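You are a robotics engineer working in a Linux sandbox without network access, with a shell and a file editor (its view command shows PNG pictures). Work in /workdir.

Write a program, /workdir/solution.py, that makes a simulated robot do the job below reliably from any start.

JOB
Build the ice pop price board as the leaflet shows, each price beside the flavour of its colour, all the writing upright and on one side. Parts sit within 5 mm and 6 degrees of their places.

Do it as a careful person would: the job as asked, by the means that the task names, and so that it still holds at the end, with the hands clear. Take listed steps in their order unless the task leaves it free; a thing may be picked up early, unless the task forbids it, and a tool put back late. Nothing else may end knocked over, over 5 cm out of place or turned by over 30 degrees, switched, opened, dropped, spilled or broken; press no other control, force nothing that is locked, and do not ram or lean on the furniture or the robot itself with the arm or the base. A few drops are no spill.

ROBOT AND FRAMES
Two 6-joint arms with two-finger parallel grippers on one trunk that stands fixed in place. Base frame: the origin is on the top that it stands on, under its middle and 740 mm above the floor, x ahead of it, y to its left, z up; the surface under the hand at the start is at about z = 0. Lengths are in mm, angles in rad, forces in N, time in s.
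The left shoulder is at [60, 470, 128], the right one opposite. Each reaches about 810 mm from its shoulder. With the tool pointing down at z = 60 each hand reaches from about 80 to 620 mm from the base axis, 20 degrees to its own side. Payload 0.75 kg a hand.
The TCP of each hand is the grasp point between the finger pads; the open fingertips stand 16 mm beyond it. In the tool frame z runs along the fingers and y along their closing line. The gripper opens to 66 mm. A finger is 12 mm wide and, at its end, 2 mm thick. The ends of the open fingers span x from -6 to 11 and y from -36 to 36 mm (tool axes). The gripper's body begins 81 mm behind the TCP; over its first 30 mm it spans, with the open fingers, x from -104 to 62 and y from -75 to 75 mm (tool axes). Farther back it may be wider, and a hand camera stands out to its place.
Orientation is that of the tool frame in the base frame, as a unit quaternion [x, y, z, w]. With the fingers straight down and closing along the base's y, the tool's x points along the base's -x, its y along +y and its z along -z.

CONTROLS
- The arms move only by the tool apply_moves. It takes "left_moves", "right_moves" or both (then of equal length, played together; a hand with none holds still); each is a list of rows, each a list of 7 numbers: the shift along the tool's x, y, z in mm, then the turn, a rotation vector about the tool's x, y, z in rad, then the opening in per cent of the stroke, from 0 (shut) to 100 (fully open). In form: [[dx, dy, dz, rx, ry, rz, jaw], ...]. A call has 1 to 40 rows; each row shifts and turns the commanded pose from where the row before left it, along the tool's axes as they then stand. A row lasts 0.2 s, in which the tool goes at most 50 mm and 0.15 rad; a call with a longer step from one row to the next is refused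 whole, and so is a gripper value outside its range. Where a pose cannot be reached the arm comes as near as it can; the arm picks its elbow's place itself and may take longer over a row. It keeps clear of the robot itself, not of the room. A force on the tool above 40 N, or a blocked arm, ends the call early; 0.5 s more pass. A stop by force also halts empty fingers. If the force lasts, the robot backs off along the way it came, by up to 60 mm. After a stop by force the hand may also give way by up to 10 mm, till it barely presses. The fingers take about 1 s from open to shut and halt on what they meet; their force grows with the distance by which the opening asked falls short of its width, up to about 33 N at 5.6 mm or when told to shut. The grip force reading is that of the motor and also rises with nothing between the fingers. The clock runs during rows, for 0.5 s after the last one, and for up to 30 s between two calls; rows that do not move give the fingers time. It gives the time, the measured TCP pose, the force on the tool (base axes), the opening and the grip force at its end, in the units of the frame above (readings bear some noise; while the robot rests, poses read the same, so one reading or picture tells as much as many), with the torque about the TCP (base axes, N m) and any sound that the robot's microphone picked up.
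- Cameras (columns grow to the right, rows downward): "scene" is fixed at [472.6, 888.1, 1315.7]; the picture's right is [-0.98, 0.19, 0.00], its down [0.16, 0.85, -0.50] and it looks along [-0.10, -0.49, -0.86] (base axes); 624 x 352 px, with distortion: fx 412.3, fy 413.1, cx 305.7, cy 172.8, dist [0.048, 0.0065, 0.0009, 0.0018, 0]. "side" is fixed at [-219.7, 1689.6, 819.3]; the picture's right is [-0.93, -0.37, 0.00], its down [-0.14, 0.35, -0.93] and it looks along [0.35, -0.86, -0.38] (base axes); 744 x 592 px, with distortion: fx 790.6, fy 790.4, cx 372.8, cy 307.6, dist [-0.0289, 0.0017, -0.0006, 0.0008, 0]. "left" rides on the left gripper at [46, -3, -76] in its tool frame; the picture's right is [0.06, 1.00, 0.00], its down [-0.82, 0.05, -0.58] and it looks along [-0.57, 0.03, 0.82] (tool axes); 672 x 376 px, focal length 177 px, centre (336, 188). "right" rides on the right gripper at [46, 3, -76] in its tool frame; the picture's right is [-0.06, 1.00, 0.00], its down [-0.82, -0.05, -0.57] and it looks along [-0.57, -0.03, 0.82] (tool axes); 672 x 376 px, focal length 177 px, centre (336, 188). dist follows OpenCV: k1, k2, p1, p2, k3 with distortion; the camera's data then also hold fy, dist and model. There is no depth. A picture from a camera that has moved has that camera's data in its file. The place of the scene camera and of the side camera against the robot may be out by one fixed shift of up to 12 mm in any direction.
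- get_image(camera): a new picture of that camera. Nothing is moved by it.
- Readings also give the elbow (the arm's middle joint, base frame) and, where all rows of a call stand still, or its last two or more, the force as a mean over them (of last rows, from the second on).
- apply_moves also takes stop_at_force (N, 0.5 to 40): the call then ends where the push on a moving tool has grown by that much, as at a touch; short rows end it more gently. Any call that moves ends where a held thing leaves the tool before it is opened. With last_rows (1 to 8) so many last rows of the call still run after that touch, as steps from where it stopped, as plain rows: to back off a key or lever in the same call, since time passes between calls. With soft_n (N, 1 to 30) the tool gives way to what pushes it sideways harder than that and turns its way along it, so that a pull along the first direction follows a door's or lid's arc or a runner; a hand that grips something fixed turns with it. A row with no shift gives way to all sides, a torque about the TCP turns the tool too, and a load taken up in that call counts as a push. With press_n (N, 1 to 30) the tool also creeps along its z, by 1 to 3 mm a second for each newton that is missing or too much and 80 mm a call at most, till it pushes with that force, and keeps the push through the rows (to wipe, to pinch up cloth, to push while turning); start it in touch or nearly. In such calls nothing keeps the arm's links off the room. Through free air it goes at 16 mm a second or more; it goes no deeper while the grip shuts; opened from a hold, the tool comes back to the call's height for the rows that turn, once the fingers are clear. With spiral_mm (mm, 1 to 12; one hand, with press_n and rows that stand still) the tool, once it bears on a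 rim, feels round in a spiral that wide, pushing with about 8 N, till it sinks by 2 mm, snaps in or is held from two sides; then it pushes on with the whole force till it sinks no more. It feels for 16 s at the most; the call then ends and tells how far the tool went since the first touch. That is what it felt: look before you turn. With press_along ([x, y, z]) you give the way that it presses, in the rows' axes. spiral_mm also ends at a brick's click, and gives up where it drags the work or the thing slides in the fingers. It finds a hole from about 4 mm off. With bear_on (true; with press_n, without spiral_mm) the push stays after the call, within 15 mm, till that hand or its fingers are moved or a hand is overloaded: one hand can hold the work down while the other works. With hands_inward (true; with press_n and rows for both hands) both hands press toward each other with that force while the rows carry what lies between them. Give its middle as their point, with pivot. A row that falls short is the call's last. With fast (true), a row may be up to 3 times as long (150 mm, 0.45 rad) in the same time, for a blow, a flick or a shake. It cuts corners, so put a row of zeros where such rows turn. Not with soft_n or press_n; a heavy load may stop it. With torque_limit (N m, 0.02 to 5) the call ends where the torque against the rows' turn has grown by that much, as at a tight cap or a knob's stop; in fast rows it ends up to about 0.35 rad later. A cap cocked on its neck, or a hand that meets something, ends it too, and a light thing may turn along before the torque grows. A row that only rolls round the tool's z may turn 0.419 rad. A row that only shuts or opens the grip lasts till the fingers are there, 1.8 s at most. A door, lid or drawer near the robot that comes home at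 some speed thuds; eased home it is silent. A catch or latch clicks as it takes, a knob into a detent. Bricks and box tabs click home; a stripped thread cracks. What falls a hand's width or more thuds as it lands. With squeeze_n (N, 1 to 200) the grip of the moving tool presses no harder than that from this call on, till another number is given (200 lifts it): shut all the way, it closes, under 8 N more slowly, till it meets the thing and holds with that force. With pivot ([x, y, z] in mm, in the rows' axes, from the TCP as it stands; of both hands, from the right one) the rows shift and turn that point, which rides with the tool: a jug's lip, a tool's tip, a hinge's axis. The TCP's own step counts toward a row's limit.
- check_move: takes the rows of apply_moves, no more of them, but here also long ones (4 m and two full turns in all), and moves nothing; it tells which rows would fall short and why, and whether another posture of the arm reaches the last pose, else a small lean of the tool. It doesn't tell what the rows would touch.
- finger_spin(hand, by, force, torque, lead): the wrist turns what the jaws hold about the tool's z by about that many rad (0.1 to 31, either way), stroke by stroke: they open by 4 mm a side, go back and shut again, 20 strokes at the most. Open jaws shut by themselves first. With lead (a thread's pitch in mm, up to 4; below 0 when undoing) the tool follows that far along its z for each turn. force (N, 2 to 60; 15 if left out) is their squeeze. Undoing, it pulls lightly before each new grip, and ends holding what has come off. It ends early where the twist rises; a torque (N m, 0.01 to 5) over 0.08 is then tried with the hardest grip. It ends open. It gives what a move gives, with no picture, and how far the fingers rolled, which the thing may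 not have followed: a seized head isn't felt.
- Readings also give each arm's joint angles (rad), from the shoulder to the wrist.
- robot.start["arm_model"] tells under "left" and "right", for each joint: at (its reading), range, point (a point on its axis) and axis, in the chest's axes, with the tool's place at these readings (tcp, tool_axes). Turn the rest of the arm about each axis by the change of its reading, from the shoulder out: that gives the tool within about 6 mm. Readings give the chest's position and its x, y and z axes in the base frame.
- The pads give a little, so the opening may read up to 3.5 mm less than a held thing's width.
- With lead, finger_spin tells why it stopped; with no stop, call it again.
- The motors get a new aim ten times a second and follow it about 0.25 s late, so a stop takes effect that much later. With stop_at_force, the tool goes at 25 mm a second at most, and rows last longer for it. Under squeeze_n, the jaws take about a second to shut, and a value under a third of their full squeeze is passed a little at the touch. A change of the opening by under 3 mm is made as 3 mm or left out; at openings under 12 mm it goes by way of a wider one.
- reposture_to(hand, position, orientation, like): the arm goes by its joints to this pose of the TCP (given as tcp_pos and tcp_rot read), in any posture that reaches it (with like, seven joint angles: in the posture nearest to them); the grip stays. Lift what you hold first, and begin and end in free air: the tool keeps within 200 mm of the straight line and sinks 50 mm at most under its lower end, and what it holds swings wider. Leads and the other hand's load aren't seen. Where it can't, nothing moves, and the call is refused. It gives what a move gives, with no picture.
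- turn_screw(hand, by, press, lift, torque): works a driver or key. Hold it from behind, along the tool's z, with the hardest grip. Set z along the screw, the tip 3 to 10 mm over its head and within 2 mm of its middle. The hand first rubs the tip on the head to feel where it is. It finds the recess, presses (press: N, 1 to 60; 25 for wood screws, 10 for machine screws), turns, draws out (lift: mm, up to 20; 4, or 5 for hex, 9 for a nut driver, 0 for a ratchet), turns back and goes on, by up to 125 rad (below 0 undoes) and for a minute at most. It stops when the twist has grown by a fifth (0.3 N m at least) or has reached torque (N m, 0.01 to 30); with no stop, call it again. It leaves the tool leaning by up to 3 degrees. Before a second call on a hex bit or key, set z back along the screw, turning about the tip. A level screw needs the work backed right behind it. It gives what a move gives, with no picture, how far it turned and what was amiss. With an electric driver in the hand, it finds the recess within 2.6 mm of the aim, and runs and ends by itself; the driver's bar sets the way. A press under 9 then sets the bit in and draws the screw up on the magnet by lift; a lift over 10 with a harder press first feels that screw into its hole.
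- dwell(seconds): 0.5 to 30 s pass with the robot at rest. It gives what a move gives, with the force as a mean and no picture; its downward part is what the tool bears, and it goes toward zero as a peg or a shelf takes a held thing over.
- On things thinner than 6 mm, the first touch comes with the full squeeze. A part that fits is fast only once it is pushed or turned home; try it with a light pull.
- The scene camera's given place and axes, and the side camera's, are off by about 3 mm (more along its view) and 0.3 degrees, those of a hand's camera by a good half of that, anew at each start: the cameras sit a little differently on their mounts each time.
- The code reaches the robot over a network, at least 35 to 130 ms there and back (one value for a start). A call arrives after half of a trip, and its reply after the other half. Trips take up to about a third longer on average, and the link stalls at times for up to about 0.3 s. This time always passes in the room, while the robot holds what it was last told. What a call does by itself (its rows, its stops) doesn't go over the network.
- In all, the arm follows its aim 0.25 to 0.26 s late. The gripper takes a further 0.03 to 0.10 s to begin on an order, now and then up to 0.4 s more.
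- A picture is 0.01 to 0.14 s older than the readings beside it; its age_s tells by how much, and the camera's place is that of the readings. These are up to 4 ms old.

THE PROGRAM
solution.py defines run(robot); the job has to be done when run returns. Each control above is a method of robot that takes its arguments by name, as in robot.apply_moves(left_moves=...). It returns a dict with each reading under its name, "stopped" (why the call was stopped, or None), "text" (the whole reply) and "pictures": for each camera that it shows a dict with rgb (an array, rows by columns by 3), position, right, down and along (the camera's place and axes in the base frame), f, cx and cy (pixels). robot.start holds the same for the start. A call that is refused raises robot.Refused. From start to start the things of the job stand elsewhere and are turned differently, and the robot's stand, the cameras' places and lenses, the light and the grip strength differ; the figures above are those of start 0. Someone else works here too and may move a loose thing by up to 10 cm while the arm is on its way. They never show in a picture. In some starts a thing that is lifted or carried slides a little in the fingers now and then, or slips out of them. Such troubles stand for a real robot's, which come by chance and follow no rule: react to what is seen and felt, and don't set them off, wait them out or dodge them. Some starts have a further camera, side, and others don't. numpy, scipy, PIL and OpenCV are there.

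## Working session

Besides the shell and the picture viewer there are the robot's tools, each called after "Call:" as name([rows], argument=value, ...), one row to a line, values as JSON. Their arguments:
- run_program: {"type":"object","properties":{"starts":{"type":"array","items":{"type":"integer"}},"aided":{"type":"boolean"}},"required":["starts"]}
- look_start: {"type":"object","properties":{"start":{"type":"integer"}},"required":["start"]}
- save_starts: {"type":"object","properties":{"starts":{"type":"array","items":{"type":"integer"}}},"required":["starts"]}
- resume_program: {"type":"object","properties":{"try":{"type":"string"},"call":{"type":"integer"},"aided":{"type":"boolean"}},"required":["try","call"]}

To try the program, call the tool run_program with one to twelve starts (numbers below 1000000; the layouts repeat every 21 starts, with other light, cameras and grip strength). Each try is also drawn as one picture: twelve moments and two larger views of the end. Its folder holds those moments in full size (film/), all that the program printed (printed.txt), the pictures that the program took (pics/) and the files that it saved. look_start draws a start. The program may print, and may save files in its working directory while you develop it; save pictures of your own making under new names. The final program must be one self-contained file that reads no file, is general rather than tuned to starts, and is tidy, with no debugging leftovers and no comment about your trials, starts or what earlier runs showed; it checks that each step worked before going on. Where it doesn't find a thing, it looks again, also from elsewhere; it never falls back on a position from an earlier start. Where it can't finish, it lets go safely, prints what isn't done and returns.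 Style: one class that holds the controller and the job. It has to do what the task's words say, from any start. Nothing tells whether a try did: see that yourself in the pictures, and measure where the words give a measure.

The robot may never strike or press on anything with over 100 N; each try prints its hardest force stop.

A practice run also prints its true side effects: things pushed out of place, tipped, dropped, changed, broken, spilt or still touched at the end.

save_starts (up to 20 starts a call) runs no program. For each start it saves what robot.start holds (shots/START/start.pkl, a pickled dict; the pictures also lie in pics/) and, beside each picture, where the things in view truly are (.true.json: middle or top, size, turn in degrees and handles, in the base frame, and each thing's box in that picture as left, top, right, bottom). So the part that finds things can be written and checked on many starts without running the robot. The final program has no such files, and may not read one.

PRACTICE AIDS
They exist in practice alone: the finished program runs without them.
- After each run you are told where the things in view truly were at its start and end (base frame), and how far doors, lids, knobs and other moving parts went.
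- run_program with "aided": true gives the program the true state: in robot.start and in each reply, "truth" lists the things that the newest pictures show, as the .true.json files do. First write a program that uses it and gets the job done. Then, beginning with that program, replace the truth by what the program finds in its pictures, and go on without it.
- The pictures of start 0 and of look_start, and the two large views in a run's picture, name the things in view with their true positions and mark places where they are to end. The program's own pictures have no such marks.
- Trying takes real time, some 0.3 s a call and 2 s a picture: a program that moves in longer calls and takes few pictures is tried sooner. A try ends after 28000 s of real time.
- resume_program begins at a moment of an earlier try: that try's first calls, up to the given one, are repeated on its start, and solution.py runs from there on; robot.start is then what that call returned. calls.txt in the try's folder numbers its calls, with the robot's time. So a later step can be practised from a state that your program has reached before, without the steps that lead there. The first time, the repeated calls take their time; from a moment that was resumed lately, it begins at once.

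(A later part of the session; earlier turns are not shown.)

```bash
cd /workdir && cat src/3_pictures.py src/4_motion.py
```

```text
# ---------------------------------------------------------------- pictures

PROFILE_STEP = 0.5
# Ranges of hue (degrees), saturation and value, in a picture in which the table is grey of value 1.
COLOURS = {"green": ((80, 135), (0.3, 1), (0.12, 9)), "yellow": ((33.5, 65), (0.55, 1), (0.25, 9)),
           "pink": ((-75, -11), (0.4, 1), (0.3, 9)), "blue": ((205, 250), (0.48, 1), (0.1, 9)),
           "white": ((190, 265), (0.07, 0.36), (0.55, 9)), "brown": ((-40, 22), (0.16, 0.8), (0.1, 0.8)),
           "dark wood": ((-45, 28), (0.14, 0.8), (0.1, 0.85)), "light wood": ((15, 34), (0.34, 1), (0.08, 1.2)),
           "table": ((-90, 270), (0, 0.07), (0.7, 1.3)), "black": ((-90, 270), (0, 0.4), (0, 0.36))}


def colour_maps(rgb, table):
    hsv = cv2.cvtColor((cv2.GaussianBlur(rgb.astype(np.float32), (3, 3), 0.5) / table).astype(np.float32), cv2.COLOR_RGB2HSV)
    hsv[..., 0] = (hsv[..., 0] + 90) % 360 - 90
    return {name: cv2.inRange(hsv, *np.array(ranges, float).T.copy()) for name, ranges in COLOURS.items()}


def table_colour(rgb, tint=None):
    """The colour of the table top: that of most of the upper picture, or that of the pixels of the known tint."""
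    pixels = rgb[:140:2, ::2].reshape(-1, 3) + 1.0
    if tint is None:
        pixels = pixels[(pixels[:, 1] > 110) & (pixels[:, 2] < pixels[:, 0]) & (pixels[:, 2] > 0.55 * pixels[:, 0])]
        return np.median(pixels, 0)
    alike = (abs(pixels / pixels[:, 1:2] - tint).max(1) < 0.05) & (pixels[:, 1] > 100)
    return tint * (np.percentile(pixels[alike, 1], 60) if alike.mean() > 0.04 else 190)


def to_pixels(view, points):
    return points[..., :2] / np.maximum(points[..., 2:], 1e-3) * view.focal + view.centre


def to_rays(view, pixels):
    return np.concatenate([(pixels - view.centre) / view.focal, np.ones(pixels.shape[:-1] + (1,))], -1)


def in_picture(view, points, border=4):
    pixels, size = to_pixels(view, points), np.array(view.image.shape[1::-1])
    return (points[..., 2] > 10) & (pixels > border).all(-1) & (pixels < size - 1 - border).all(-1)


def sample(image, pixels, how=cv2.INTER_LINEAR):
    return cv2.remap(image, pixels.astype(np.float32), None, how, borderMode=cv2.BORDER_REPLICATE)


def across(solids, rays):
    """Which of the solids (in a camera's frame) may lie on any of the rays."""
    low, high = rays[:, :2].min(0), rays[:, :2].max(0)
    flat, depth = solids[..., :2], solids[..., 2:]
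    return ~((flat < low * depth).all(1) | (flat > high * depth).all(1) | (depth < 0).all(1)).any(1)


def visible_edges(view, relative, kind, others):
    """Points on the thing's edges that the camera should see, with their normals in the picture."""
    lines = moved(relative, LINES[kind])
    counts = norm(lines[:, 1] - lines[:, 0], axis=1) * view.focal / np.maximum(norm(lines, axis=2).min(1), 40) / 3
    counts = np.clip(counts, 1, 50).astype(int)
    line = np.repeat(np.arange(len(lines)), counts)
    share = np.concatenate([(np.arange(count) + 0.5) / count for count in counts])
    points = lines[line, 0] + share[:, None] * (lines[line, 1] - lines[line, 0])
    keep = in_picture(view, points)
    if keep.sum() < 10:
        return None
    line, points = line[keep], points[keep]
    pixels = to_pixels(view, points)
    normals = unit(to_pixels(view, points + 0.1 * unit(lines[line, 1] - lines[line, 0])) - pixels)[:, ::-1] * (1, -1)

    # An edge counts where it parts two surfaces, each of which fills the next pixels.
    rays = to_rays(view, pixels + np.array([-2, -0.03, 0.03, 2])[:, None, None] * normals).reshape(-1, 3)
    own = moved(relative, BULK[kind])
    depth, index, facing = cast(np.concatenate([own, others[across(others, rays)]]), rays)
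    depth, index, facing = depth.reshape(4, -1), index.reshape(4, -1), facing.reshape(4, -1, 3)
    mine = (index >= 0) & (index < len(own))

    def same(a, b):
        flush = ((facing[a] * facing[b]).sum(1) > 0.98) & (abs(depth[a] - depth[b]) < 0.2 * points[:, 2])
        return np.where(mine[a] | mine[b], mine[a] & mine[b] & flush, True)

    drawn = line >= len(SHAPES[kind]) * len(EDGES)
    keep = ((abs(depth[1:3].min(0) - points[:, 2]) < 0.7) & (~same(1, 2) | drawn) & same(0, 1) & same(2, 3)
            & (mine[1] | mine[2]) & (mine | (depth > points[:, 2] - 1)).all(0)
            & ~(mine & (index >= len(SHAPES[kind]))).any(0))
    if keep.sum() < 10:
        return None
    normals = (normals * np.where(mine[1], 1, -1)[:, None])[keep]
    points, line = points[keep], line[keep]
    slope = np.hstack([normals, -(normals * points[:, :2]).sum(1, keepdims=True) / points[:, 2:]])
    slope = slope * view.focal / points[:, 2:] @ relative[:3, :3]
    return SimpleNamespace(
        pixels=pixels[keep], normals=normals, outline=(mine[1] != mine[2])[keep], drawn=drawn[keep],
        on_top=((facing[1:3] @ view.camera[2, :3] > 0.7) & mine[1:3]).any(0)[keep],
        share=1 / np.sqrt(np.maximum(np.bincount(line)[line], 6) / 6),
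        jacobian=np.hstack([slope, np.cross(moved(inv(relative), points), slope)]))


def edge_profiles(view, edges, colour, reach):
    """Along each normal: offsets, the steepness of the picture, and how well it suits an edge of this colour."""
    offsets = np.arange(-reach - 2, reach + 2.01, PROFILE_STEP)
    spots = edges.pixels[:, None] + offsets[:, None] * edges.normals[:, None]
    sideways = edges.normals[:, None, ::-1] * (1, -1)
    values = sum(sample(view.image, spots + side * sideways, cv2.INTER_CUBIC) for side in (-1, 0, 1)) / 3
    light = values[:, 2:-6] + values[:, 6:-2] + 0.02
    steepness = norm(values[:, 5:-3] - values[:, 3:-5], axis=2)
    contrast = norm((values[:, 5:-3] - values[:, 3:-5]) / light, axis=2)
    own = sample(view.colours[colour], spots) / 255
    inner, outer = own[:, :-8], own[:, 8:]
    one_sided = edges.drawn | (edges.on_top & (colour == "white"))
    suits = np.where(edges.outline[:, None], (0.15 + 0.85 * inner) * (1 - 0.6 * outer),
                     np.where(one_sided[:, None], np.maximum(inner, outer), 0.4 * inner * outer))
    return offsets[4:-4], steepness, np.clip((contrast - 0.015) / 0.08, 0, 1) * suits


def search_edges(edges, offsets, merit, prior, random):
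    """The twist within the prior that puts most edges on good places."""
    some = random.permutation(len(merit))[:150]
    jacobian, merit, share = edges.jacobian[some], merit[some], edges.share[some]
    mean, spread, stiffness = np.zeros(6), prior, inv(prior)
    for _ in range(8):
        size = np.sqrt(((jacobian @ spread) * jacobian).sum(1).mean())
        width = int(max(1.5, 0.6 * size) / PROFILE_STEP)
        smooth = grey_dilation(merit, structure=-np.linspace(-1, 1, 2 * width + 1)[None] ** 2)
        guesses = mean + random.normal(size=(1200, 6)) @ np.linalg.cholesky(spread).T
        index = np.rint((guesses @ jacobian.T - offsets[0]) / PROFILE_STEP).clip(0, len(offsets) - 1).astype(int)
        score = 60 * smooth[np.arange(len(some)), index] @ share / share.sum() - ((guesses @ stiffness) * guesses).sum(1) / 2
        best = guesses[np.argsort(-score)[:30]]
        mean, spread = best[:10].mean(0), np.cov(best.T) + 1e-4 * prior
        if size < 0.7:
            break
    return mean


def nearest_edges(offsets, steepness, merit, expected):
    """The offset of the best steep place near each expected one, and its merit."""
    left, middle, right = steepness[:, :-2], steepness[:, 1:-1], steepness[:, 2:]
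    worth = ((middle >= left) & (middle > right)) * merit[:, 1:-1]
    pick = np.arange(len(merit)), (worth * np.exp(-((offsets[1:-1] - expected[:, None]) / 1.3) ** 2)).argmax(1)
    fine = (left[pick] - right[pick]) / np.minimum(left[pick] - 2 * middle[pick] + right[pick], -1e-9) / 2
    return offsets[1:-1][pick[1]] + PROFILE_STEP * fine.clip(-1, 1), worth[pick]


def fit_edges(view, relative, thing, prior, others, random):
    """Fits the thing to the picture: the twist from its expected pose, the information gained, the share of
    its outline that was found. None if too little of it can be seen."""
    change, stiffness = np.zeros(6), inv(prior)
    for attempt in range(4):
        edges = visible_edges(view, relative @ from_twist(change), thing.kind, others)
        if edges is None:
            return None
        jacobian, step = edges.jacobian, np.zeros(6)
        size = 0 if attempt else np.sqrt(np.percentile(((jacobian @ prior) * jacobian).sum(1), 90))
        offsets, steepness, merit = edge_profiles(view, edges, thing.colour, int(np.clip(3 * size, 4, 60)))
        if size > 0.7:
            step = search_edges(edges, offsets, merit, prior, random)
        for width in (1.5, 1.0, 0.7, 0.6):
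            found, worth = nearest_edges(offsets, steepness, merit, jacobian @ step)
            weight = edges.share * worth / (1 + ((found - jacobian @ step) / width) ** 2) ** 2 / 0.4 ** 2
            information = jacobian.T @ (jacobian * weight[:, None])
            step = np.linalg.solve(information + stiffness, jacobian.T @ (weight * found) - stiffness @ change)
        change = twist(from_twist(change) @ from_twist(step))
        if abs(jacobian @ step).max() < 1.5:
            break
    matched = (abs(found - jacobian @ step) < 1) & (worth > 0.2)
    # The sides of a white thing take the table's tint, so that only its top is sure to show.
    counted = edges.on_top | (edges.outline & matched) if thing.colour == "white" else edges.outline
    share = edges.share * counted
    return SimpleNamespace(change=change, information=information, size=share.sum(),
                           support=share @ matched / (share.sum() + 1e-9), edges=edges, matched=matched, res=found - jacobian @ step)


def votes(view, colour, known):
    """For each pixel, what speaks for and against a thing of this colour on its ray. Where the known solids
    (in the camera's frame) show, nothing does."""
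    free = np.ones(view.image.shape[:2], np.uint8)
    for corners in known[(known[..., 2] > 5).all(1)]:
        cv2.fillConvexPoly(free, cv2.convexHull(np.rint(to_pixels(view, corners)).astype(np.int32)), 0)
    own, table = view.colours[colour] / 255, view.colours["table"] / 255
    other = (1 - own) * (1 - table) * (view.colours["black"] == 0)
    free = cv2.erode(free, None)
    return np.dstack([own * free, 2 * table + 0.4 * other * free]).astype(np.float32)


def occupancy(views, points):
    """For each point, from 0 to 1, how well the views' votes agree that it lies in the sought thing."""
    flat = points.reshape(-1, 3).astype(np.float32)
    count = len(flat)
    flat = np.resize(flat, (count // 1000 + 1, 1000, 3))
    tally = np.zeros(flat.shape[:2] + (2,), np.float32)
    for view in views:
        seen = moved(inv(view.camera).astype(np.float32), flat)
        pixels = np.where(seen[..., 2:] > 10, to_pixels(view, seen), -9).clip(-9, 9999).astype(np.float32)
        tally += cv2.remap(view.votes, pixels, None, cv2.INTER_LINEAR)
    own, against = tally.reshape(-1, 2)[:count].T
    return (own / (own + against + 0.3)).reshape(points.shape[:-1])


def depth_outside(solids, points):
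    """For each point about its distance from the solids, below 0 inside them."""
    normals, offsets = planes(solids)
    return ((points @ normals.reshape(-1, 3).T).reshape(len(points), -1, 6) - offsets).max(-1).min(-1)


def probes(thing, rest):
    """Points that should show the thing's colour and points round it that should not, for this resting pose."""
    shape = moved(rest, SHAPES[thing.kind])
    if thing.kind == "leaflet":
        corners, middle = shape[0, (0, 1, 5, 4, 0), :], shape[0].mean(0)
        rim = np.linspace(corners[:-1], corners[1:], 12, endpoint=False).reshape(-1, 3) - middle
        return middle + 0.95 * rim, np.maximum(middle + 1.08 * rim, (-999, -999, 0))
    low, high = shape.min((0, 1)), shape.max((0, 1))
    points = np.random.default_rng(0).uniform(low - (20, 20, 0), high + 20, (20000, 3))
    if thing.colour == "white":
        points[:, 2] = high[2] - 1.6
    depth = depth_outside(shape, points)
    return points[(depth < -1.5) & (depth > -8)][:50], points[(depth > 6) & (depth < 16)][:70]


def likely_poses(views, thing, rest, area, taken, random):
    """Poses at which the colours suit the thing, each with its merit. It is sought in this resting pose, shifted
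    over the area (two corners) and turned about the vertical, but not inside the taken solids."""
    inside, around = probes(thing, rest)
    middle = inside.mean(0)
    points = np.vstack([inside, around]) - middle

    def merit(places):
        values = occupancy(views, moved(from_twist(places), points))
        return values[:, :len(inside)].mean(1) - 0.8 * values[:, len(inside):].mean(1)

    spots = np.mgrid[area[0][0]:area[1][0]:6, area[0][1]:area[1][1]:6, 0:1].reshape(3, -1).T + middle[2] * Z
    spots = spots[occupancy(views, spots) > 0.45]
    if len(spots):
        spots = random.permutation(spots[depth_outside(taken, spots) > 6])[:250]
    if not len(spots):
        return []
    turns = np.arange(0, 2 * np.pi if thing.kind in ("leaflet", "post") else np.pi, 0.16)
    places = np.hstack([np.repeat(spots, len(turns), 0), np.outer(np.tile(turns, len(spots)), Z)])
    scores, found = merit(places), []
    while len(found) < 6 and scores.max() > 0.15:
        place = places[scores.argmax()]
        scores[norm(places[:, :3] - place[:3], axis=1) < 30] = 0
        for size in (1, 1, 0.6, 0.3, 0.15):
            guesses = place + random.normal(size=(200, 6)) * size * (10, 10, 0, 0, 0, 0.1)
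            merits = merit(guesses)
            place = guesses[np.argsort(-merits)[:10]].mean(0)
        free = depth_outside(taken, moved(from_twist(place), inside - middle)) > -2
        found.append((merits.max() * (free.mean() > 0.8), from_twist(place) @ frame(-middle) @ rest))
    return [entry for entry in found if entry[0] > 0.3]


def face_picture(view, relative, kind, side, others):
    """The middle of the face at this side (-1 or 1 along y), unwarped and with NaN where it is hidden, and its
    sharpness: the pixels that it spans per mm, less for what is hidden."""
    length, depth, low, high = WRITING_FIELD[kind]
    x, z = np.meshgrid(np.linspace(-length, length, 40), np.linspace(high, low, 16))
    points = moved(relative, np.stack([-side * x, side * depth + 0 * x, z], -1))
    some = points[::5]
    hidden = cast(np.concatenate([others, moved(relative, BULK[kind])]), some.reshape(-1, 3))[0] < 0.99
    hidden = grey_dilation((hidden.reshape(some.shape[:2]) | ~in_picture(view, some)).any(0), 7)
    if hidden.mean() > 0.65:
        return None, 0
    pixels = to_pixels(view, points)
    slopes = np.stack([(pixels[8, -1] - pixels[8, 0]) / (2 * length), (pixels[0, 20] - pixels[-1, 20]) / (high - low)])
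    face = np.where(hidden[:, None], np.nan, sample(view.image, pixels) ** 0.45)
    return face, np.linalg.svd(slopes)[1][-1] * np.sqrt(1 - hidden.mean())


def ink(face):
    """How much the face varies along its rows."""
    return np.nanmean(norm(face[:, 2:] - face[:, :-2], axis=2)) / np.nanmean(norm(face, axis=2))


# ---------------------------------------------------------------- the job

HOME = (240, 390, 320, -30, 0)
# Poses of the left hand (the right one's are mirrored): x, y, z, then heading and lean in degrees.
SURVEY = ((300, 200, 300, 0, 0), (200, 200, 290, 0, 8), (340, 170, 310, 0, -24), (360, 260, 330, -10, -44),
          (300, 170, 300, -80, -20), (280, 190, 300, -90, 0), (280, 340, 310, -90, 0), (330, 420, 320, 0, -15),
          (270, 400, 290, 0, 8), (330, 400, 310, 60, -20), (190, 270, 290, -125, 0))
UNSURVEYED = np.array([solid((150, 800), 700, (0, 215)), solid((480, 800), 700, (0, 270))])

# What is kept clear of later, for the sake of low things that may have been moved or are no part of the job.
CLUTTER = np.array([solid((-80, 800), 750, (0, 40)), solid((630, 800), 750, (0, 80))])
APPROACH, LIFT = 60.0, 100.0


def stand_pose(hand, x, y, z, heading, lean):
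    side = 1 if hand == "left" else -1
    return frame((x, side * y, z), side * np.radians(heading) * Z) @ DOWN @ frame(turn=np.radians(lean) * Y)


def read_tool(reply, hand):
    tool = link_poses(hand, np.delete(reply[hand + "_joint angles"], 2) * JOINT_SIGNS[hand])[2]
    tool[:3, 3] = reply[hand + "_tcp_pos"]
    return tool


def read_camera(picture):
    return from_twist(twist(from_axes(picture["right"], picture["down"], picture["along"], picture["position"])))


class PriceBoard:
    """Holds the robot and what is known about the table, and builds the board."""

    def __init__(self, robot):
        self.robot = robot
        self.random = np.random.default_rng(0)
        self.things, self.survey = [], []
        self.unknown = UNSURVEYED
        self.covariance = np.diag(np.tile(ARM_SIGMA, 2) ** 2)
        self.arms = {}
        for index, hand in enumerate(HANDS):
            picture = robot.start["pictures"][hand]
            tool = read_tool(robot.start, hand)
            self.arms[hand] = SimpleNamespace(
                q=joint_angles(hand, tool), aim=None, gap=STROKE, opening=STROKE, load=None, grasp=None, tint=None, slop_at=np.zeros(6),
                mount=inv(tool) @ read_camera(picture), lag=np.stack([np.zeros(6), FRICTION_LAG], 1),
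                lag_covariance=np.tile(np.diag([0.006, 0.002]) ** 2, (6, 1, 1)),
                errors=np.zeros(len(ARM_SIGMA)), slots=np.arange(len(ARM_SIGMA)) + index * len(ARM_SIGMA))
        self.foot = self.add_thing("foot", "foot", "dark wood")
        self.block = self.add_thing("post block", "block", "dark wood")
        self.leaflet = self.add_thing("leaflet", "leaflet", "white")
        self.posts = [self.add_thing(f"post {number}", "post", "light wood") for number in (1, 2, 3)]
        for post, x in zip(self.posts, BLOCK_SOCKETS):
            post.base, post.seat = self.block, frame((x, 0, BLOCK_TOP))
        self.slats = [self.add_thing(f"{colour} slat", "slat", colour) for colour in ROWS]
        self.tiles = [self.add_thing(f"{colour} tile", "tile", colour) for colour in ROWS]
        self.headboard = self.add_thing("headboard", "headboard", "blue")

    # ------------------------------------------------------------ where things are

    def tool(self, hand):
        return true_links(hand, self.arms[hand].q, self.arms[hand].errors)[2]

    def pose(self, thing):
        """The thing's pose on the table; that of a held thing is kept in the frame of the tool."""
        return self.tool(thing.holder) @ thing.pose if thing.holder else thing.pose

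    def joints(self, hand, tool):
        """Joint readings at which the tool truly has these poses."""
        errors = self.arms[hand].errors
        ideal = inv(base_error(hand, errors)) @ tool @ inv(from_twist(errors[TOOL] + errors[SLOP]))
        return joint_angles(hand, ideal) - errors[OFFSETS]

    def body(self, hand, q, gap=None):
        """The arm's solids at these joint angles: upper arm first, then forearm, then hand."""
        shapes = UPPER_ARM_SHAPE, FOREARM_SHAPE, hand_shape(self.arms[hand].gap if gap is None else gap)
        links = true_links(hand, q, self.arms[hand].errors)
        return np.concatenate([moved(link, shape) for link, shape in zip(links, shapes)], -3)

    def solids(self, without=()):
        """The solids of all things that are known to stand on the table."""
        shapes = [moved(thing.pose, BULK[thing.kind]) for thing in self.things
                  if thing.pose is not None and not thing.holder and not any(thing is other for other in without)]
        return np.concatenate([ROOM[:0]] + shapes)

    def obstacles(self, without=()):
        return np.concatenate([ROOM, ROBOT_STAND, self.solids(without)])

    def loaded_body(self, hand, q):
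        load, body = self.arms[hand].load, self.body(hand, q)
        if load is None:
            return body
        tool = true_links(hand, q, self.arms[hand].errors)[2]
        return np.concatenate([body, moved(tool @ load.pose, BULK[load.kind])], -3)

    def room(self, hand, q, obstacles, gap=None):
        """Clearance of the arm at each row of joint angles (with its load, if no gap is given)."""
        body = self.loaded_body(hand, q) if gap is None else self.body(hand, q, gap)
        upper = inv(true_links(hand, q, self.arms[hand].errors)[0])[:, None]
        folded = body[:, 4:] @ np.swapaxes(upper[..., :3, :3], -1, -2) + upper[..., None, :3, 3]
        clearance = np.minimum(separation(body[:, 1:], obstacles), separation(folded, UPPER_ARM_SHAPE))
        return np.where(((q > JOINT_LOW) & (q < JOINT_HIGH)).all(1), clearance, -99)

    def other_arm(self, hand):
        return self.loaded_body(OTHER[hand], self.arms[OTHER[hand]].q)

    # ------------------------------------------------------------ moving

    def read(self, reply):
        for hand, arm in self.arms.items():
            q = joint_angles(hand, read_tool(reply, hand))
            arm.lag_covariance[:, 0, 0] += effort(q - arm.q) * 0.0002 ** 2
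            arm.q, arm.gap = q, reply[hand + "_finger_gap"]
            self.drift(hand, q)

    def synchronise(self, hand):
        """Makes the commanded pose, from which all rows count, equal to the measured one."""
        arm = self.arms[hand]
        tool = link_poses(hand, arm.q)[2]
        try:
            self.read(self.robot.reposture_to(
                hand=hand, position=tool[:3, 3].tolist(), orientation=Rotation.from_matrix(tool[:3, :3]).as_quat().tolist(),
                like=np.insert(arm.q * JOINT_SIGNS[hand], 2, 0).tolist()))
        except self.robot.Refused:
            pass
        arm.aim = arm.q.copy()

    def play(self, hand, aims):
        """Commands these joint angles in turn. Raises RuntimeError if the arm is stopped or loses its load."""
        arm = self.arms[hand]
        for first in range(0, len(aims), 40):
            batch = aims[first:first + 40]
            poses = link_poses(hand, np.vstack([arm.aim, batch]))[2]
            rows = [step + [min(100.0, 100 * arm.opening / STROKE)] for step in twist(inv(poses[:-1]) @ poses[1:]).tolist()]
            reply = self.robot.apply_moves(**{hand + "_moves": rows})
            self.read(reply)
            arm.aim = batch[-1]
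            if reply["stopped"]:
                arm.aim = arm.q.copy()
                if "measured one" not in reply["stopped"]:
                    self.synchronise(hand)
            self.check_loads(reply["stopped"] or "")
            if reply["stopped"]:
                raise RuntimeError(reply["stopped"])

    def follow(self, hand, path, slack=0.002, free=True):
        """Runs along a path of joint angles. A joint lags its aim by its sag plus, against the way that it goes,
        its friction: both are made up for, and learnt anew from each move through free air."""
        arm = self.arms[hand]
        mark, side, aims = arm.q, np.zeros(6), [arm.aim]
        for q in path:
            moving = abs(q - mark) > slack
            side = np.where(moving, np.sign(q - mark), side)
            mark = np.where(moving, q, mark)
            aim = q + arm.lag[:, 0] + side * arm.lag[:, 1]
            poses = link_poses(hand, np.array([aims[-1], aim]))[2]
            step = twist(inv(poses[0]) @ poses[1])
            count = int(max(norm(step[:3]) / 47, norm(step[3:]) / 0.14)) + 1
            aims += list(np.linspace(aims[-1], aim, count + 1)[1:])
        self.play(hand, np.array(aims[1:] + aims[-1:]))
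        for joint in np.nonzero(side * free)[0]:
            covariance, weights = arm.lag_covariance[joint], np.array([1, side[joint]])
            covariance[0, 0] += 0.001 ** 2
            gain = covariance @ weights / (weights @ covariance @ weights + 0.002 ** 2)
            arm.lag[joint] += gain * np.clip(arm.aim[joint] - arm.q[joint] - weights @ arm.lag[joint], -0.02, 0.02)
            covariance -= np.outer(gain, weights @ covariance)

    def settle(self, hand, tool, tolerance, tries, free=True):
        """Corrects the pose until the tool is this near to the given one."""
        for _ in range(tries):
            miss = twist(inv(tool) @ self.tool(hand))
            if max(norm(miss[:3]), 90 * norm(miss[3:])) < tolerance:
                return
            self.follow(hand, [self.joints(hand, tool)], slack=0.001, free=free)

    def glide(self, hand, tool, step=14.0, free=True):
        """Moves the tool along a straight line."""
        start = self.tool(hand)
        way = twist(inv(start) @ tool)
        count = int(max(norm(way[:3]), 250 * norm(way[3:])) / step) + 1
        poses = start @ from_twist(np.outer(np.arange(1, count + 1) / count, way))
        self.follow(hand, self.joints(hand, poses), free=free)

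    def set_opening(self, hand, opening):
        arm = self.arms[hand]
        if arm.opening != opening:
            arm.opening = opening
            self.play(hand, np.array([arm.aim] * 2))

    def route(self, hand, goal):
        """Corners of a path through free room to these joint angles, or None."""
        start = self.arms[hand].q
        ends = np.array([start, goal])
        unknown = [block[None] for block in self.unknown if self.room(hand, ends[1:], block[None])[0] > 0]
        obstacles = np.concatenate([self.obstacles(), self.other_arm(hand)] + unknown)
        end_room = self.room(hand, ends, obstacles)
        if end_room[1] < 0:
            return None

        def free(a, b):
            q = np.linspace(a, b, int(effort(b - a) / 25) + 2)
            needed = np.minimum(22, (end_room - 1 + 0.1 * effort(q[:, None] - ends)).min(1))
            return all((self.room(hand, q[i::3], obstacles) >= needed[i::3]).all() for i in range(min(3, len(q))))

        # Two trees of free ways grow from the ends until they meet; each entry is the way to its last corner.
        trees, way = ([[start]], [[goal]]), [start, goal] if free(start, goal) else None
        for turn in range(0 if way else 1200):
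            own, other = trees[turn % 2], trees[1 - turn % 2]
            aim = ends[turn % 2] + self.random.random() ** 2 * (ends[1 - turn % 2] - ends[turn % 2])
            aim += (self.random.normal(size=6) * (.3, .3, .3, .3, .3, .4) - (0, .5, 0, 0, 0, 0)) * min(0.6 + turn / 100, 2)
            branch = min(own, key=lambda branch: effort(branch[-1] - aim))
            corner = branch[-1] + (aim - branch[-1]) * min(1, self.random.uniform(40, 400) / effort(aim - branch[-1]))
            if free(branch[-1], corner):
                own.append(branch + [corner])
                nearest = min(other, key=lambda branch: effort(branch[-1] - corner))
                if free(corner, nearest[-1]):
                    way = (own[-1] + nearest[::-1])[::1 - 2 * (turn % 2)]
                    break
        if way is None:
            return None
        for _ in range(12 if len(way) > 2 else 0):
            first, last = sorted(self.random.choice(len(way) - 1, 2, replace=False))
            cut = [way[index] + self.random.random() * (way[index + 1] - way[index]) for index in (first, last)]
            if free(*cut):
                way = way[:first + 1] + cut + way[last + 1:]
        corners, index = [], 0
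        while index < len(way) - 1:
            index = next(later for later in range(len(way) - 1, index, -1) if later == index + 1 or free(way[index], way[later]))
            corners.append(way[index])
        return corners

    def run_route(self, hand, corners):
        path = [self.arms[hand].q]
        for corner in corners:
            start, step = path[-1], corner - path[-1]
            poses = link_poses(hand, np.linspace(start, corner, 9))[2]
            ways = twist(inv(poses[:-1]) @ poses[1:])
            count = int(8 * max(norm(ways[:, :3], axis=1).max() / 42, norm(ways[:, 3:], axis=1).max() / 0.13)) + 2
            speeds = np.minimum(np.minimum(np.arange(count), np.arange(count)[::-1]) + 1, 2)
            path += list(start + np.outer(np.cumsum(speeds) / speeds.sum(), step))
        self.follow(hand, path[1:])

    def travel(self, hand, tool, keep_off=ROOM[:0]):
        """Takes the tool to this pose around all obstacles. The other arm makes way if it has to, or if it is
        near the given solids."""
        goal = self.joints(hand, tool)
        crowded = len(keep_off) and separation(keep_off[None], self.other_arm(hand))[0] < 25
        corners = None if crowded else self.route(hand, goal)
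        if corners is None:
            self.park(OTHER[hand])
            corners = self.route(hand, goal)
        if corners is None:
            raise RuntimeError(f"no free way for the {hand} arm")
        self.run_route(hand, corners)

    def park(self, hand):
        home = self.joints(hand, stand_pose(hand, *HOME))
        corners = self.route(hand, home) if effort(home - self.arms[hand].q) > 30 else None
        if corners is not None:
            self.run_route(hand, corners)

    def park_all(self):
        for hand in HANDS + HANDS[:1]:
            self.park(hand)
```

```bash
cd /workdir && cat src/5_seeing.py src/6_looking.py
```

```text
    # ------------------------------------------------------------ the filter

    def add_thing(self, name, kind, colour):
        size = len(self.covariance)
        self.covariance = block_diag(self.covariance, np.eye(6))
        thing = SimpleNamespace(name=name, kind=kind, colour=colour, slots=size + np.arange(6), pose=None, last_pose=None,
                                holder=None, base=None, seat=None, misses=0, faces={}, writing=None, oriented=False)
        self.things.append(thing)
        return thing

    def riders(self, thing):
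        return [other for other in self.things if other.base is thing]

    def believe(self, thing, pose, doubt):
        """Starts the estimate of the thing, and of what stands in it, anew at this pose and with this covariance."""
        for rider in self.riders(thing):
            self.believe(rider, pose @ rider.seat, SOCKET_DOUBT)
        thing.pose, thing.misses = pose, 0
        self.covariance[thing.slots] = self.covariance[:, thing.slots] = 0
        self.loosen(thing, doubt)

    def loosen(self, thing, doubt):
        """Allows for a move of the thing, along with what stands in it."""
        group = [thing] + self.riders(thing)
        slots = np.concatenate([member.slots for member in group])
        carry = np.vstack([adjoint(inv(member.pose) @ thing.pose) for member in group])
        self.covariance[np.ix_(slots, slots)] += carry @ doubt @ carry.T

    def forget(self, thing):
        for member in [thing] + self.riders(thing):
            if member.pose is not None:
                member.last_pose = self.pose(member)
            member.pose = member.holder = None

    def drift(self, hand, q):
        """The farther the arm comes, the less is known of the part of its error that changes."""
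        arm = self.arms[hand]
        kept, slop = np.exp(-effort(q - arm.slop_at) / 250), arm.slots[SLOP]
        arm.errors[SLOP] *= kept
        self.covariance[slop] *= kept
        self.covariance[:, slop] *= kept
        self.covariance[slop, slop] += (1 - kept ** 2) * ARM_SIGMA[SLOP] ** 2
        arm.slop_at = q

    def camera(self, view, errors=None):
        errors = self.arms[view.hand].errors if errors is None else errors
        tool = true_links(view.hand, view.q[view.hand], errors)[2]
        return tool @ self.arms[view.hand].mount @ from_twist(errors[..., MOUNT])

    def expected(self, view, thing):
        """The thing's pose in the camera's frame, and how its twist depends on the filter's state."""
        def relative(errors):
            carrier = true_links(thing.holder, view.q[thing.holder], errors[thing.holder])[2] if thing.holder else np.eye(4)
            return inv(self.camera(view, errors[view.hand])) @ carrier @ thing.pose

        now = {hand: arm.errors for hand, arm in self.arms.items()}
        pose, slopes = relative(now), np.zeros((6, len(self.covariance)))
        slopes[:, thing.slots] = np.eye(6)
        for hand in {view.hand, thing.holder} - {None}:
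            nudged = relative({**now, hand: now[hand] + 1e-5 * np.eye(len(ARM_SIGMA))})
            slopes[:, self.arms[hand].slots] = twist(inv(pose) @ nudged).T / 1e-5
        return pose, slopes

    def scenery(self, view, without=None):
        """All known solids but one thing's, in the camera's frame."""
        solids = [ROBOT_STAND] + [self.body(hand, view.q[hand], view.gap[hand] + 2) for hand in HANDS]
        solids += [moved(self.pose(thing), BULK[thing.kind]) for thing in self.things
                   if thing.pose is not None and thing is not without]
        return moved(inv(self.camera(view)), np.concatenate(solids))

    def match(self, view, thing, doubt=0):
        """Fits the thing to the view, within what is known of it and some further doubt."""
        self.drift(view.hand, view.q[view.hand])
        view.camera = self.camera(view)
        relative, slopes = self.expected(view, thing)
        prior = slopes @ self.covariance @ slopes.T + MODEL_DOUBT + doubt
        fit = fit_edges(view, relative, thing, prior, self.scenery(view, thing), self.random)
        if fit is None or fit.size < 6:
            return None
        fit.slopes, fit.prior = slopes, prior
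        fit.good = fit.support > 0.6 and fit.change @ np.linalg.solve(prior, fit.change) < 30
        return fit

    def accept(self, fit):
        gain = self.covariance @ fit.slopes.T @ inv(fit.prior)
        self.covariance -= gain @ (fit.prior - inv(inv(fit.prior) + fit.information)) @ gain.T
        self.covariance = (self.covariance + self.covariance.T) / 2
        self.correct(gain @ fit.change)

    def correct(self, change):
        for arm in self.arms.values():
            arm.errors += change[arm.slots]
        for thing in self.things:
            if thing.pose is not None:
                thing.pose = thing.pose @ from_twist(change[thing.slots])

    def absorb(self, views, thing):
        """Updates the filter from each view in which the thing, or what stands in it, shows as expected; gives the
        share of those."""
        good = seen = 0
        for view in views:
            for member in self.riders(thing) + [thing]:
                fit = self.match(view, member)
                if fit:
                    seen += 1
                    if fit.good:
                        good += 1
                        self.accept(fit)
        return good / max(seen, 1)

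    # ------------------------------------------------------------ detecting things

    def picture(self, hand):
        picture, arm = self.robot.get_image(camera=hand)["pictures"][hand], self.arms[hand]
        arm.q = joint_angles(hand, read_camera(picture) @ inv(arm.mount))
        table = table_colour(picture["rgb"], arm.tint)
        arm.tint = table / table[1] if arm.tint is None else arm.tint
        return SimpleNamespace(
            hand=hand, q={name: self.arms[name].q for name in HANDS}, gap={name: self.arms[name].gap for name in HANDS},
            image=((picture["rgb"] / 255) ** 2.2).astype(np.float32), colours=colour_maps(picture["rgb"], table),
            focal=picture["f"], centre=np.array([picture["cx"], picture["cy"]]) - 0.5)

    def candidates(self, views, thing, rests, area):
        """Poses at which the colours in these views suit a thing whose place isn't known, best first."""
        for view in views:
            self.drift(view.hand, view.q[view.hand])
            view.camera = self.camera(view)
            view.votes = votes(view, thing.colour, moved(inv(view.camera), self.solids()))
        found = [entry for rest in rests for entry in likely_poses(views, thing, rest, area, self.obstacles(), self.random)]
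        return [pose for _, pose in sorted(found, key=lambda entry: -entry[0])]

    def detect(self, views, thing, rests=(np.eye(4),), area=TABLE_AREA):
        """Seeks the thing by its colour in these views and takes the pose that its edges bear out best."""
        def suppose(pose):
            self.believe(thing, pose, doubt_of((7, 7, 0.05), (0.001, 0.001, 0.08), table_axes(pose)))
            return sorted(views, key=lambda view: norm(view.camera[:3, 3] - pose[:3, 3]))

        best, best_score = None, 0.58
        for pose in self.candidates(views, thing, rests, area):
            fits = list(islice(filter(None, (self.match(view, thing) for view in suppose(pose))), 5))
            score = sum(fit.support * fit.size for fit in fits) / (sum(fit.size for fit in fits) + 10)
            if score > best_score:
                best, best_score = pose, score
            if best_score > 0.85:
                break
        if best is not None and self.absorb(suppose(best), thing) > 0.4:
            return True
        for member in [thing] + self.riders(thing):
            member.pose = None
        return False

    def calibrate(self, views):
        """Finds the foot, and from its edges in all the views the arms' errors."""
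        foot, start = self.foot, self.covariance.copy()
        for first in views:
            for arm in self.arms.values():
                arm.errors[:] = 0
            foot.pose = None
            for pose in self.candidates([first], foot, [np.eye(4)], TABLE_AREA)[:1]:
                foot.pose = pose
                for _ in range(3):
                    self.covariance = start.copy()
                    pull = np.concatenate([-arm.errors / ARM_SIGMA ** 2 * (np.arange(30) < SLOP.start) for arm in self.arms.values()])
                    self.believe(foot, foot.pose, doubt_of((20, 20, 0.05), (0.001, 0.001, 0.08)))
                    shares = [self.absorb([view for view in [first] + views if view.hand == hand], foot)
                              for hand in (first.hand, OTHER[first.hand])]
                    self.correct(self.covariance[:, :len(pull)] @ pull)
                if min(shares) > 0.75:
                    self.turn_foot(views)
                    return True
            self.covariance = start.copy()
        foot.pose = None
        return False

    def turn_foot(self, views):
        """Turns the foot's frame so that its middle socket lies where the views show a hole."""
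        spots = moved(self.foot.pose, np.array([(SOCKETS[1], 0, FOOT_TOP), (-SOCKETS[1], 0, FOOT_TOP)]))
        darker = 0
        for view in views:
            points = moved(inv(self.camera(view)), spots)
            if in_picture(view, points).all() and (cast(self.scenery(view), points)[0] > 0.98).all():
                darker += np.diff(np.log(sample(view.image, to_pixels(view, points)[None])[0].sum(1) + 0.01))[0]
        if darker < 0:
            self.believe(self.foot, self.foot.pose @ HALF_TURN, STANDING_DOUBT)
            self.absorb(views, self.foot)

    def take_stock(self, views):
        """Seeks all that has not been found yet in these views."""
        if self.foot.pose is None and not self.calibrate(views):
            return
        if self.block.pose is None:
            self.detect(views, self.block)
        if self.leaflet.pose is None:
            self.detect(views, self.leaflet, area=((400, -700), (720, 700)))
        for thing in [self.headboard] + self.slats + self.tiles:
            if thing.pose is None:
                self.detect(views, thing)

    # ------------------------------------------------------------ looking

    def observe(self, hand):
        """Takes a picture and fits to it what it should show nearby, the surest things first."""
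        view = self.picture(hand)
        view.confirmed = {}
        eye = self.camera(view)[:3, 3]
        near = [thing for thing in self.things if thing.pose is not None and thing is not self.leaflet
                and norm(self.pose(thing)[:3, 3] - eye) < (600 if thing is self.foot else 420)]
        for thing in sorted(near, key=lambda thing: self.covariance[thing.slots[:3], thing.slots[:3]].sum()):
            fit = self.match(view, thing)
            if fit and fit.good:
                self.accept(fit)
                view.confirmed[thing.name], thing.misses = fit, 0
                self.read_faces(view, thing)
            elif fit and fit.size > 15 and fit.support < 0.4:
                thing.misses += 1
        return view

    def read_faces(self, view, thing):
        """Keeps the sharpest picture so far of each face that may bear writing."""
        for side in (-1, 1) if thing.kind in WRITING_FIELD else ():
            relative = inv(self.camera(view)) @ self.pose(thing)
            face, sharpness = face_picture(view, relative, thing.kind, side, self.scenery(view, thing))
            if sharpness > thing.faces.get(side, (0.22, None))[0]:
                thing.faces[side] = sharpness, face

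    def vantages(self, hand, points, subjects, facing, distance, keep_off):
        """Free poses of the tool from which its camera sees these points, best first, each with its merit. The
        subjects hide nothing; facing is the side to look from (one or more directions) or None."""
        arm, count, middle = self.arms[hand], 2500, points.mean(0)
        heading, lean, roll, right, down, reach = self.random.uniform(
            (-np.pi, -1.2, -0.5, -0.6, -0.6, 0.9), (np.pi, 0.7, 0.5, 0.6, 0.1, 2), (count, 6)).T[..., None]
        cameras = frame(middle, heading * Z) @ DOWN @ frame(turn=lean * Y) @ frame(turn=roll * X) @ arm.mount
        cameras[:, :3, 3] = middle
        cameras = cameras @ frame(-unit(right * X + down * Y + Z) * reach * distance)
        q = self.joints(hand, cameras @ inv(arm.mount))
        keep = ((q > JOINT_LOW + 0.08) & (q < JOINT_HIGH - 0.08)).all(1) & (cameras[:, 2, 3] > 110)
        if not keep.any():
            return []
        cameras, q, reach = cameras[keep], q[keep], reach[keep, 0]
        eyes, seen = cameras[:, :3, 3], moved(inv(cameras), points)
        visible = (abs(seen[..., :2]) < seen[..., 2:] * (1.6, 0.95)).all(2)
        visible &= cast(moved(inv(arm.mount), hand_shape(arm.gap + 2)), seen.reshape(-1, 3))[0].reshape(visible.shape) > 1
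        screens = np.concatenate([self.solids(subjects), ROBOT_STAND, self.body(OTHER[hand], self.arms[OTHER[hand]].q)])
        for index, point in enumerate(points):
            visible[:, index] &= cast(screens - point, eyes - point)[0] > 1
        frontal = 1 if facing is None else (unit(eyes - middle) @ np.atleast_2d(facing).T).max(1).clip(0, 0.8) / 0.8
        merits = visible.mean(1) ** 2 * frontal / reach / (1 + effort(q - arm.q) / 5000)
        best = np.argsort(-merits)[:150]
        obstacles = np.concatenate([self.obstacles(), self.unknown, self.other_arm(hand), keep_off])
        best = best[(self.room(hand, q[best], obstacles) > 24) & (merits[best] > 0.08)]
        return [(merits[index], hand, q[index]) for index in best[:4]]

    def face_toward(self, points, subjects=(), facing=None, distance=150, hands=None, keep_off=ROOM):
        """Takes an empty hand to where its camera sees these points well. Gives that hand, or None."""
        hands = hands or [hand for hand in HANDS if self.arms[hand].load is None]
        options = [option for hand in hands for option in self.vantages(hand, points, subjects, facing, distance, keep_off)]
        for _, hand, q in sorted(options, key=lambda option: -option[0]):
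            corners = self.route(hand, q)
            if corners is not None:
                self.run_route(hand, corners)
                return hand
        return None

    def look_at(self, points, subjects=(), facing=None, distance=150):
        """A view of these points, or None if no camera gets there even with the arms out of each other's way."""
        hand = self.face_toward(points, subjects, facing, distance)
        if hand is None:
            self.park_all()
            hand = self.face_toward(points, subjects, facing, distance)
        return hand and self.observe(hand)

    def examine(self, thing, facing=None, tries=2):
        """Whether a close look, or a second one, shows the thing where it is believed to be."""
        for _ in range(tries):
            points = moved(self.pose(thing), marks(thing.kind))
            view = self.look_at(points, [thing], facing, max(150, 0.7 * norm(np.ptp(points, axis=0))))
            if view and thing.name in view.confirmed:
                return True
        return False

    # ------------------------------------------------------------ finding things

    def survey_table(self):
        """Looks over the whole table with both hands, and seeks all that has not been found."""
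        self.park_all()
        self.survey = []
        for hand in HANDS:
            self.set_opening(hand, STROKE)
            for spot in SURVEY:
                tool = frame(self.random.normal(size=3) * (4, 4, 0)) @ stand_pose(hand, *spot)
                corners = self.route(hand, self.joints(hand, tool))
                if corners is not None:
                    self.run_route(hand, corners)
                    self.survey.append(self.picture(hand))
            self.park(hand)
        self.take_stock(self.survey)
        if self.foot.pose is not None and self.block.pose is not None and self.leaflet.pose is not None:
            self.unknown = CLUTTER

    def blind_spots(self, views):
        """Places on the table, those first that these views show worst."""
        (near, right), (far, left) = TABLE_AREA
        spots = np.mgrid[near + 40:far - 40:60, right + 60:left:60, 20:21].reshape(3, -1).T
        spots = spots[depth_outside(self.obstacles(), spots) > 15]
        cover = norm(spots - 300 * X, axis=1) / 600
        for view in views:
            points = moved(inv(self.camera(view)), spots)
            shown = in_picture(view, points, 25) & (cast(self.scenery(view), points)[0] > 1)
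            cover += shown * (300 / norm(points, axis=1)) ** 2
        return spots[np.argsort(cover)]

    def seek(self, thing):
        """Finds a thing that isn't where it was thought to be: round its last place, then all over the table."""
        self.forget(thing)
        thing.faces, thing.oriented, views = {}, False, []
        rests = RESTS[thing.kind] if thing.last_pose is not None else RESTS[thing.kind][:1]

        def found(views, area=TABLE_AREA):
            if views and self.detect(views, thing, rests, area) and self.examine(thing):
                return True
            for member in [thing] + self.riders(thing):
                member.pose = None
            return False

        if thing.last_pose is not None:
            middle = thing.last_pose[:3, 3] * (1, 1, 0) + 20 * Z
            ring = middle + solid(70, 70, (0, 0))[:4]
            for side in (X, -X, Y, -Y):
                hand = self.face_toward(ring, facing=unit(side + 1.5 * Z), distance=240)
                views += [self.observe(hand)] if hand else []
            if found(views, (middle[:2] - 220, middle[:2] + 220)):
                return
            self.survey_table()
            if thing.pose is not None and self.examine(thing):
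                return
            self.forget(thing)
        views += self.survey
        tried = np.full((1, 3), np.inf)
        for _ in range(5):
            for _ in range(2):
                spots = self.blind_spots(views)
                spot = spots[(norm(spots[:, None] - tried, axis=2).min(1) > 100).argmax()]
                tried = np.vstack([tried, spot])
                views += filter(None, [self.look_at(spot + solid(40, 40, (0, 0))[:4], distance=240)])
            if found(views):
                self.survey = views
                return
        raise RuntimeError(f"the {thing.name} is nowhere to be seen")

    def locate(self, thing):
        """Makes sure of where the thing is."""
        if thing.pose is not None:
            self.loosen(thing, doubt_of((1.5, 1.5, 0), (0, 0, 0.015), table_axes(thing.pose)))
        if thing.pose is None or not self.examine(thing):
            self.seek(thing)

    def turn_frame(self, thing, turn):
        """Renames the thing's axes by a half turn that leaves its shape as it is."""
        carry = adjoint(inv(turn))
        thing.pose = thing.pose @ turn
        self.covariance[thing.slots] = carry @ self.covariance[thing.slots]
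        self.covariance[:, thing.slots] = self.covariance[:, thing.slots] @ carry.T

    def orient(self, thing):
        """Looks at the faces until it is clear which one bears the writing, and makes that the front."""
        def inks():
            return {side: ink(face) for side, (sharpness, face) in thing.faces.items() if sharpness > 0.3}

        for _ in range(4):
            sharp = [side for side in inks() if thing.faces[side][0] > 0.45]
            if any(inks()[side] > 0.08 for side in sharp) or len(sharp) == 2:
                break
            sides = [side for side in (-1, 1) if side not in sharp]
            sides = [side for side in sides if inks().get(side, 0) > 0.055] or sides
            length, depth, low, high = WRITING_FIELD[thing.kind]
            field = moved(self.pose(thing), solid(length, 0, (low, high)))
            if not self.look_at(field, [thing], np.outer(sides, self.pose(thing)[:3, 1])) and len(sides) == 1:
                self.look_at(field, [thing], -sides[0] * self.pose(thing)[:3, 1])
        if not inks():
            return
        front = max((-1, 1), key=lambda side: inks().get(side, 0.055))
        if front == 1:
            self.turn_frame(thing, HALF_TURN)
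            thing.faces = {-side: face for side, face in thing.faces.items()}
        thing.oriented = True
```

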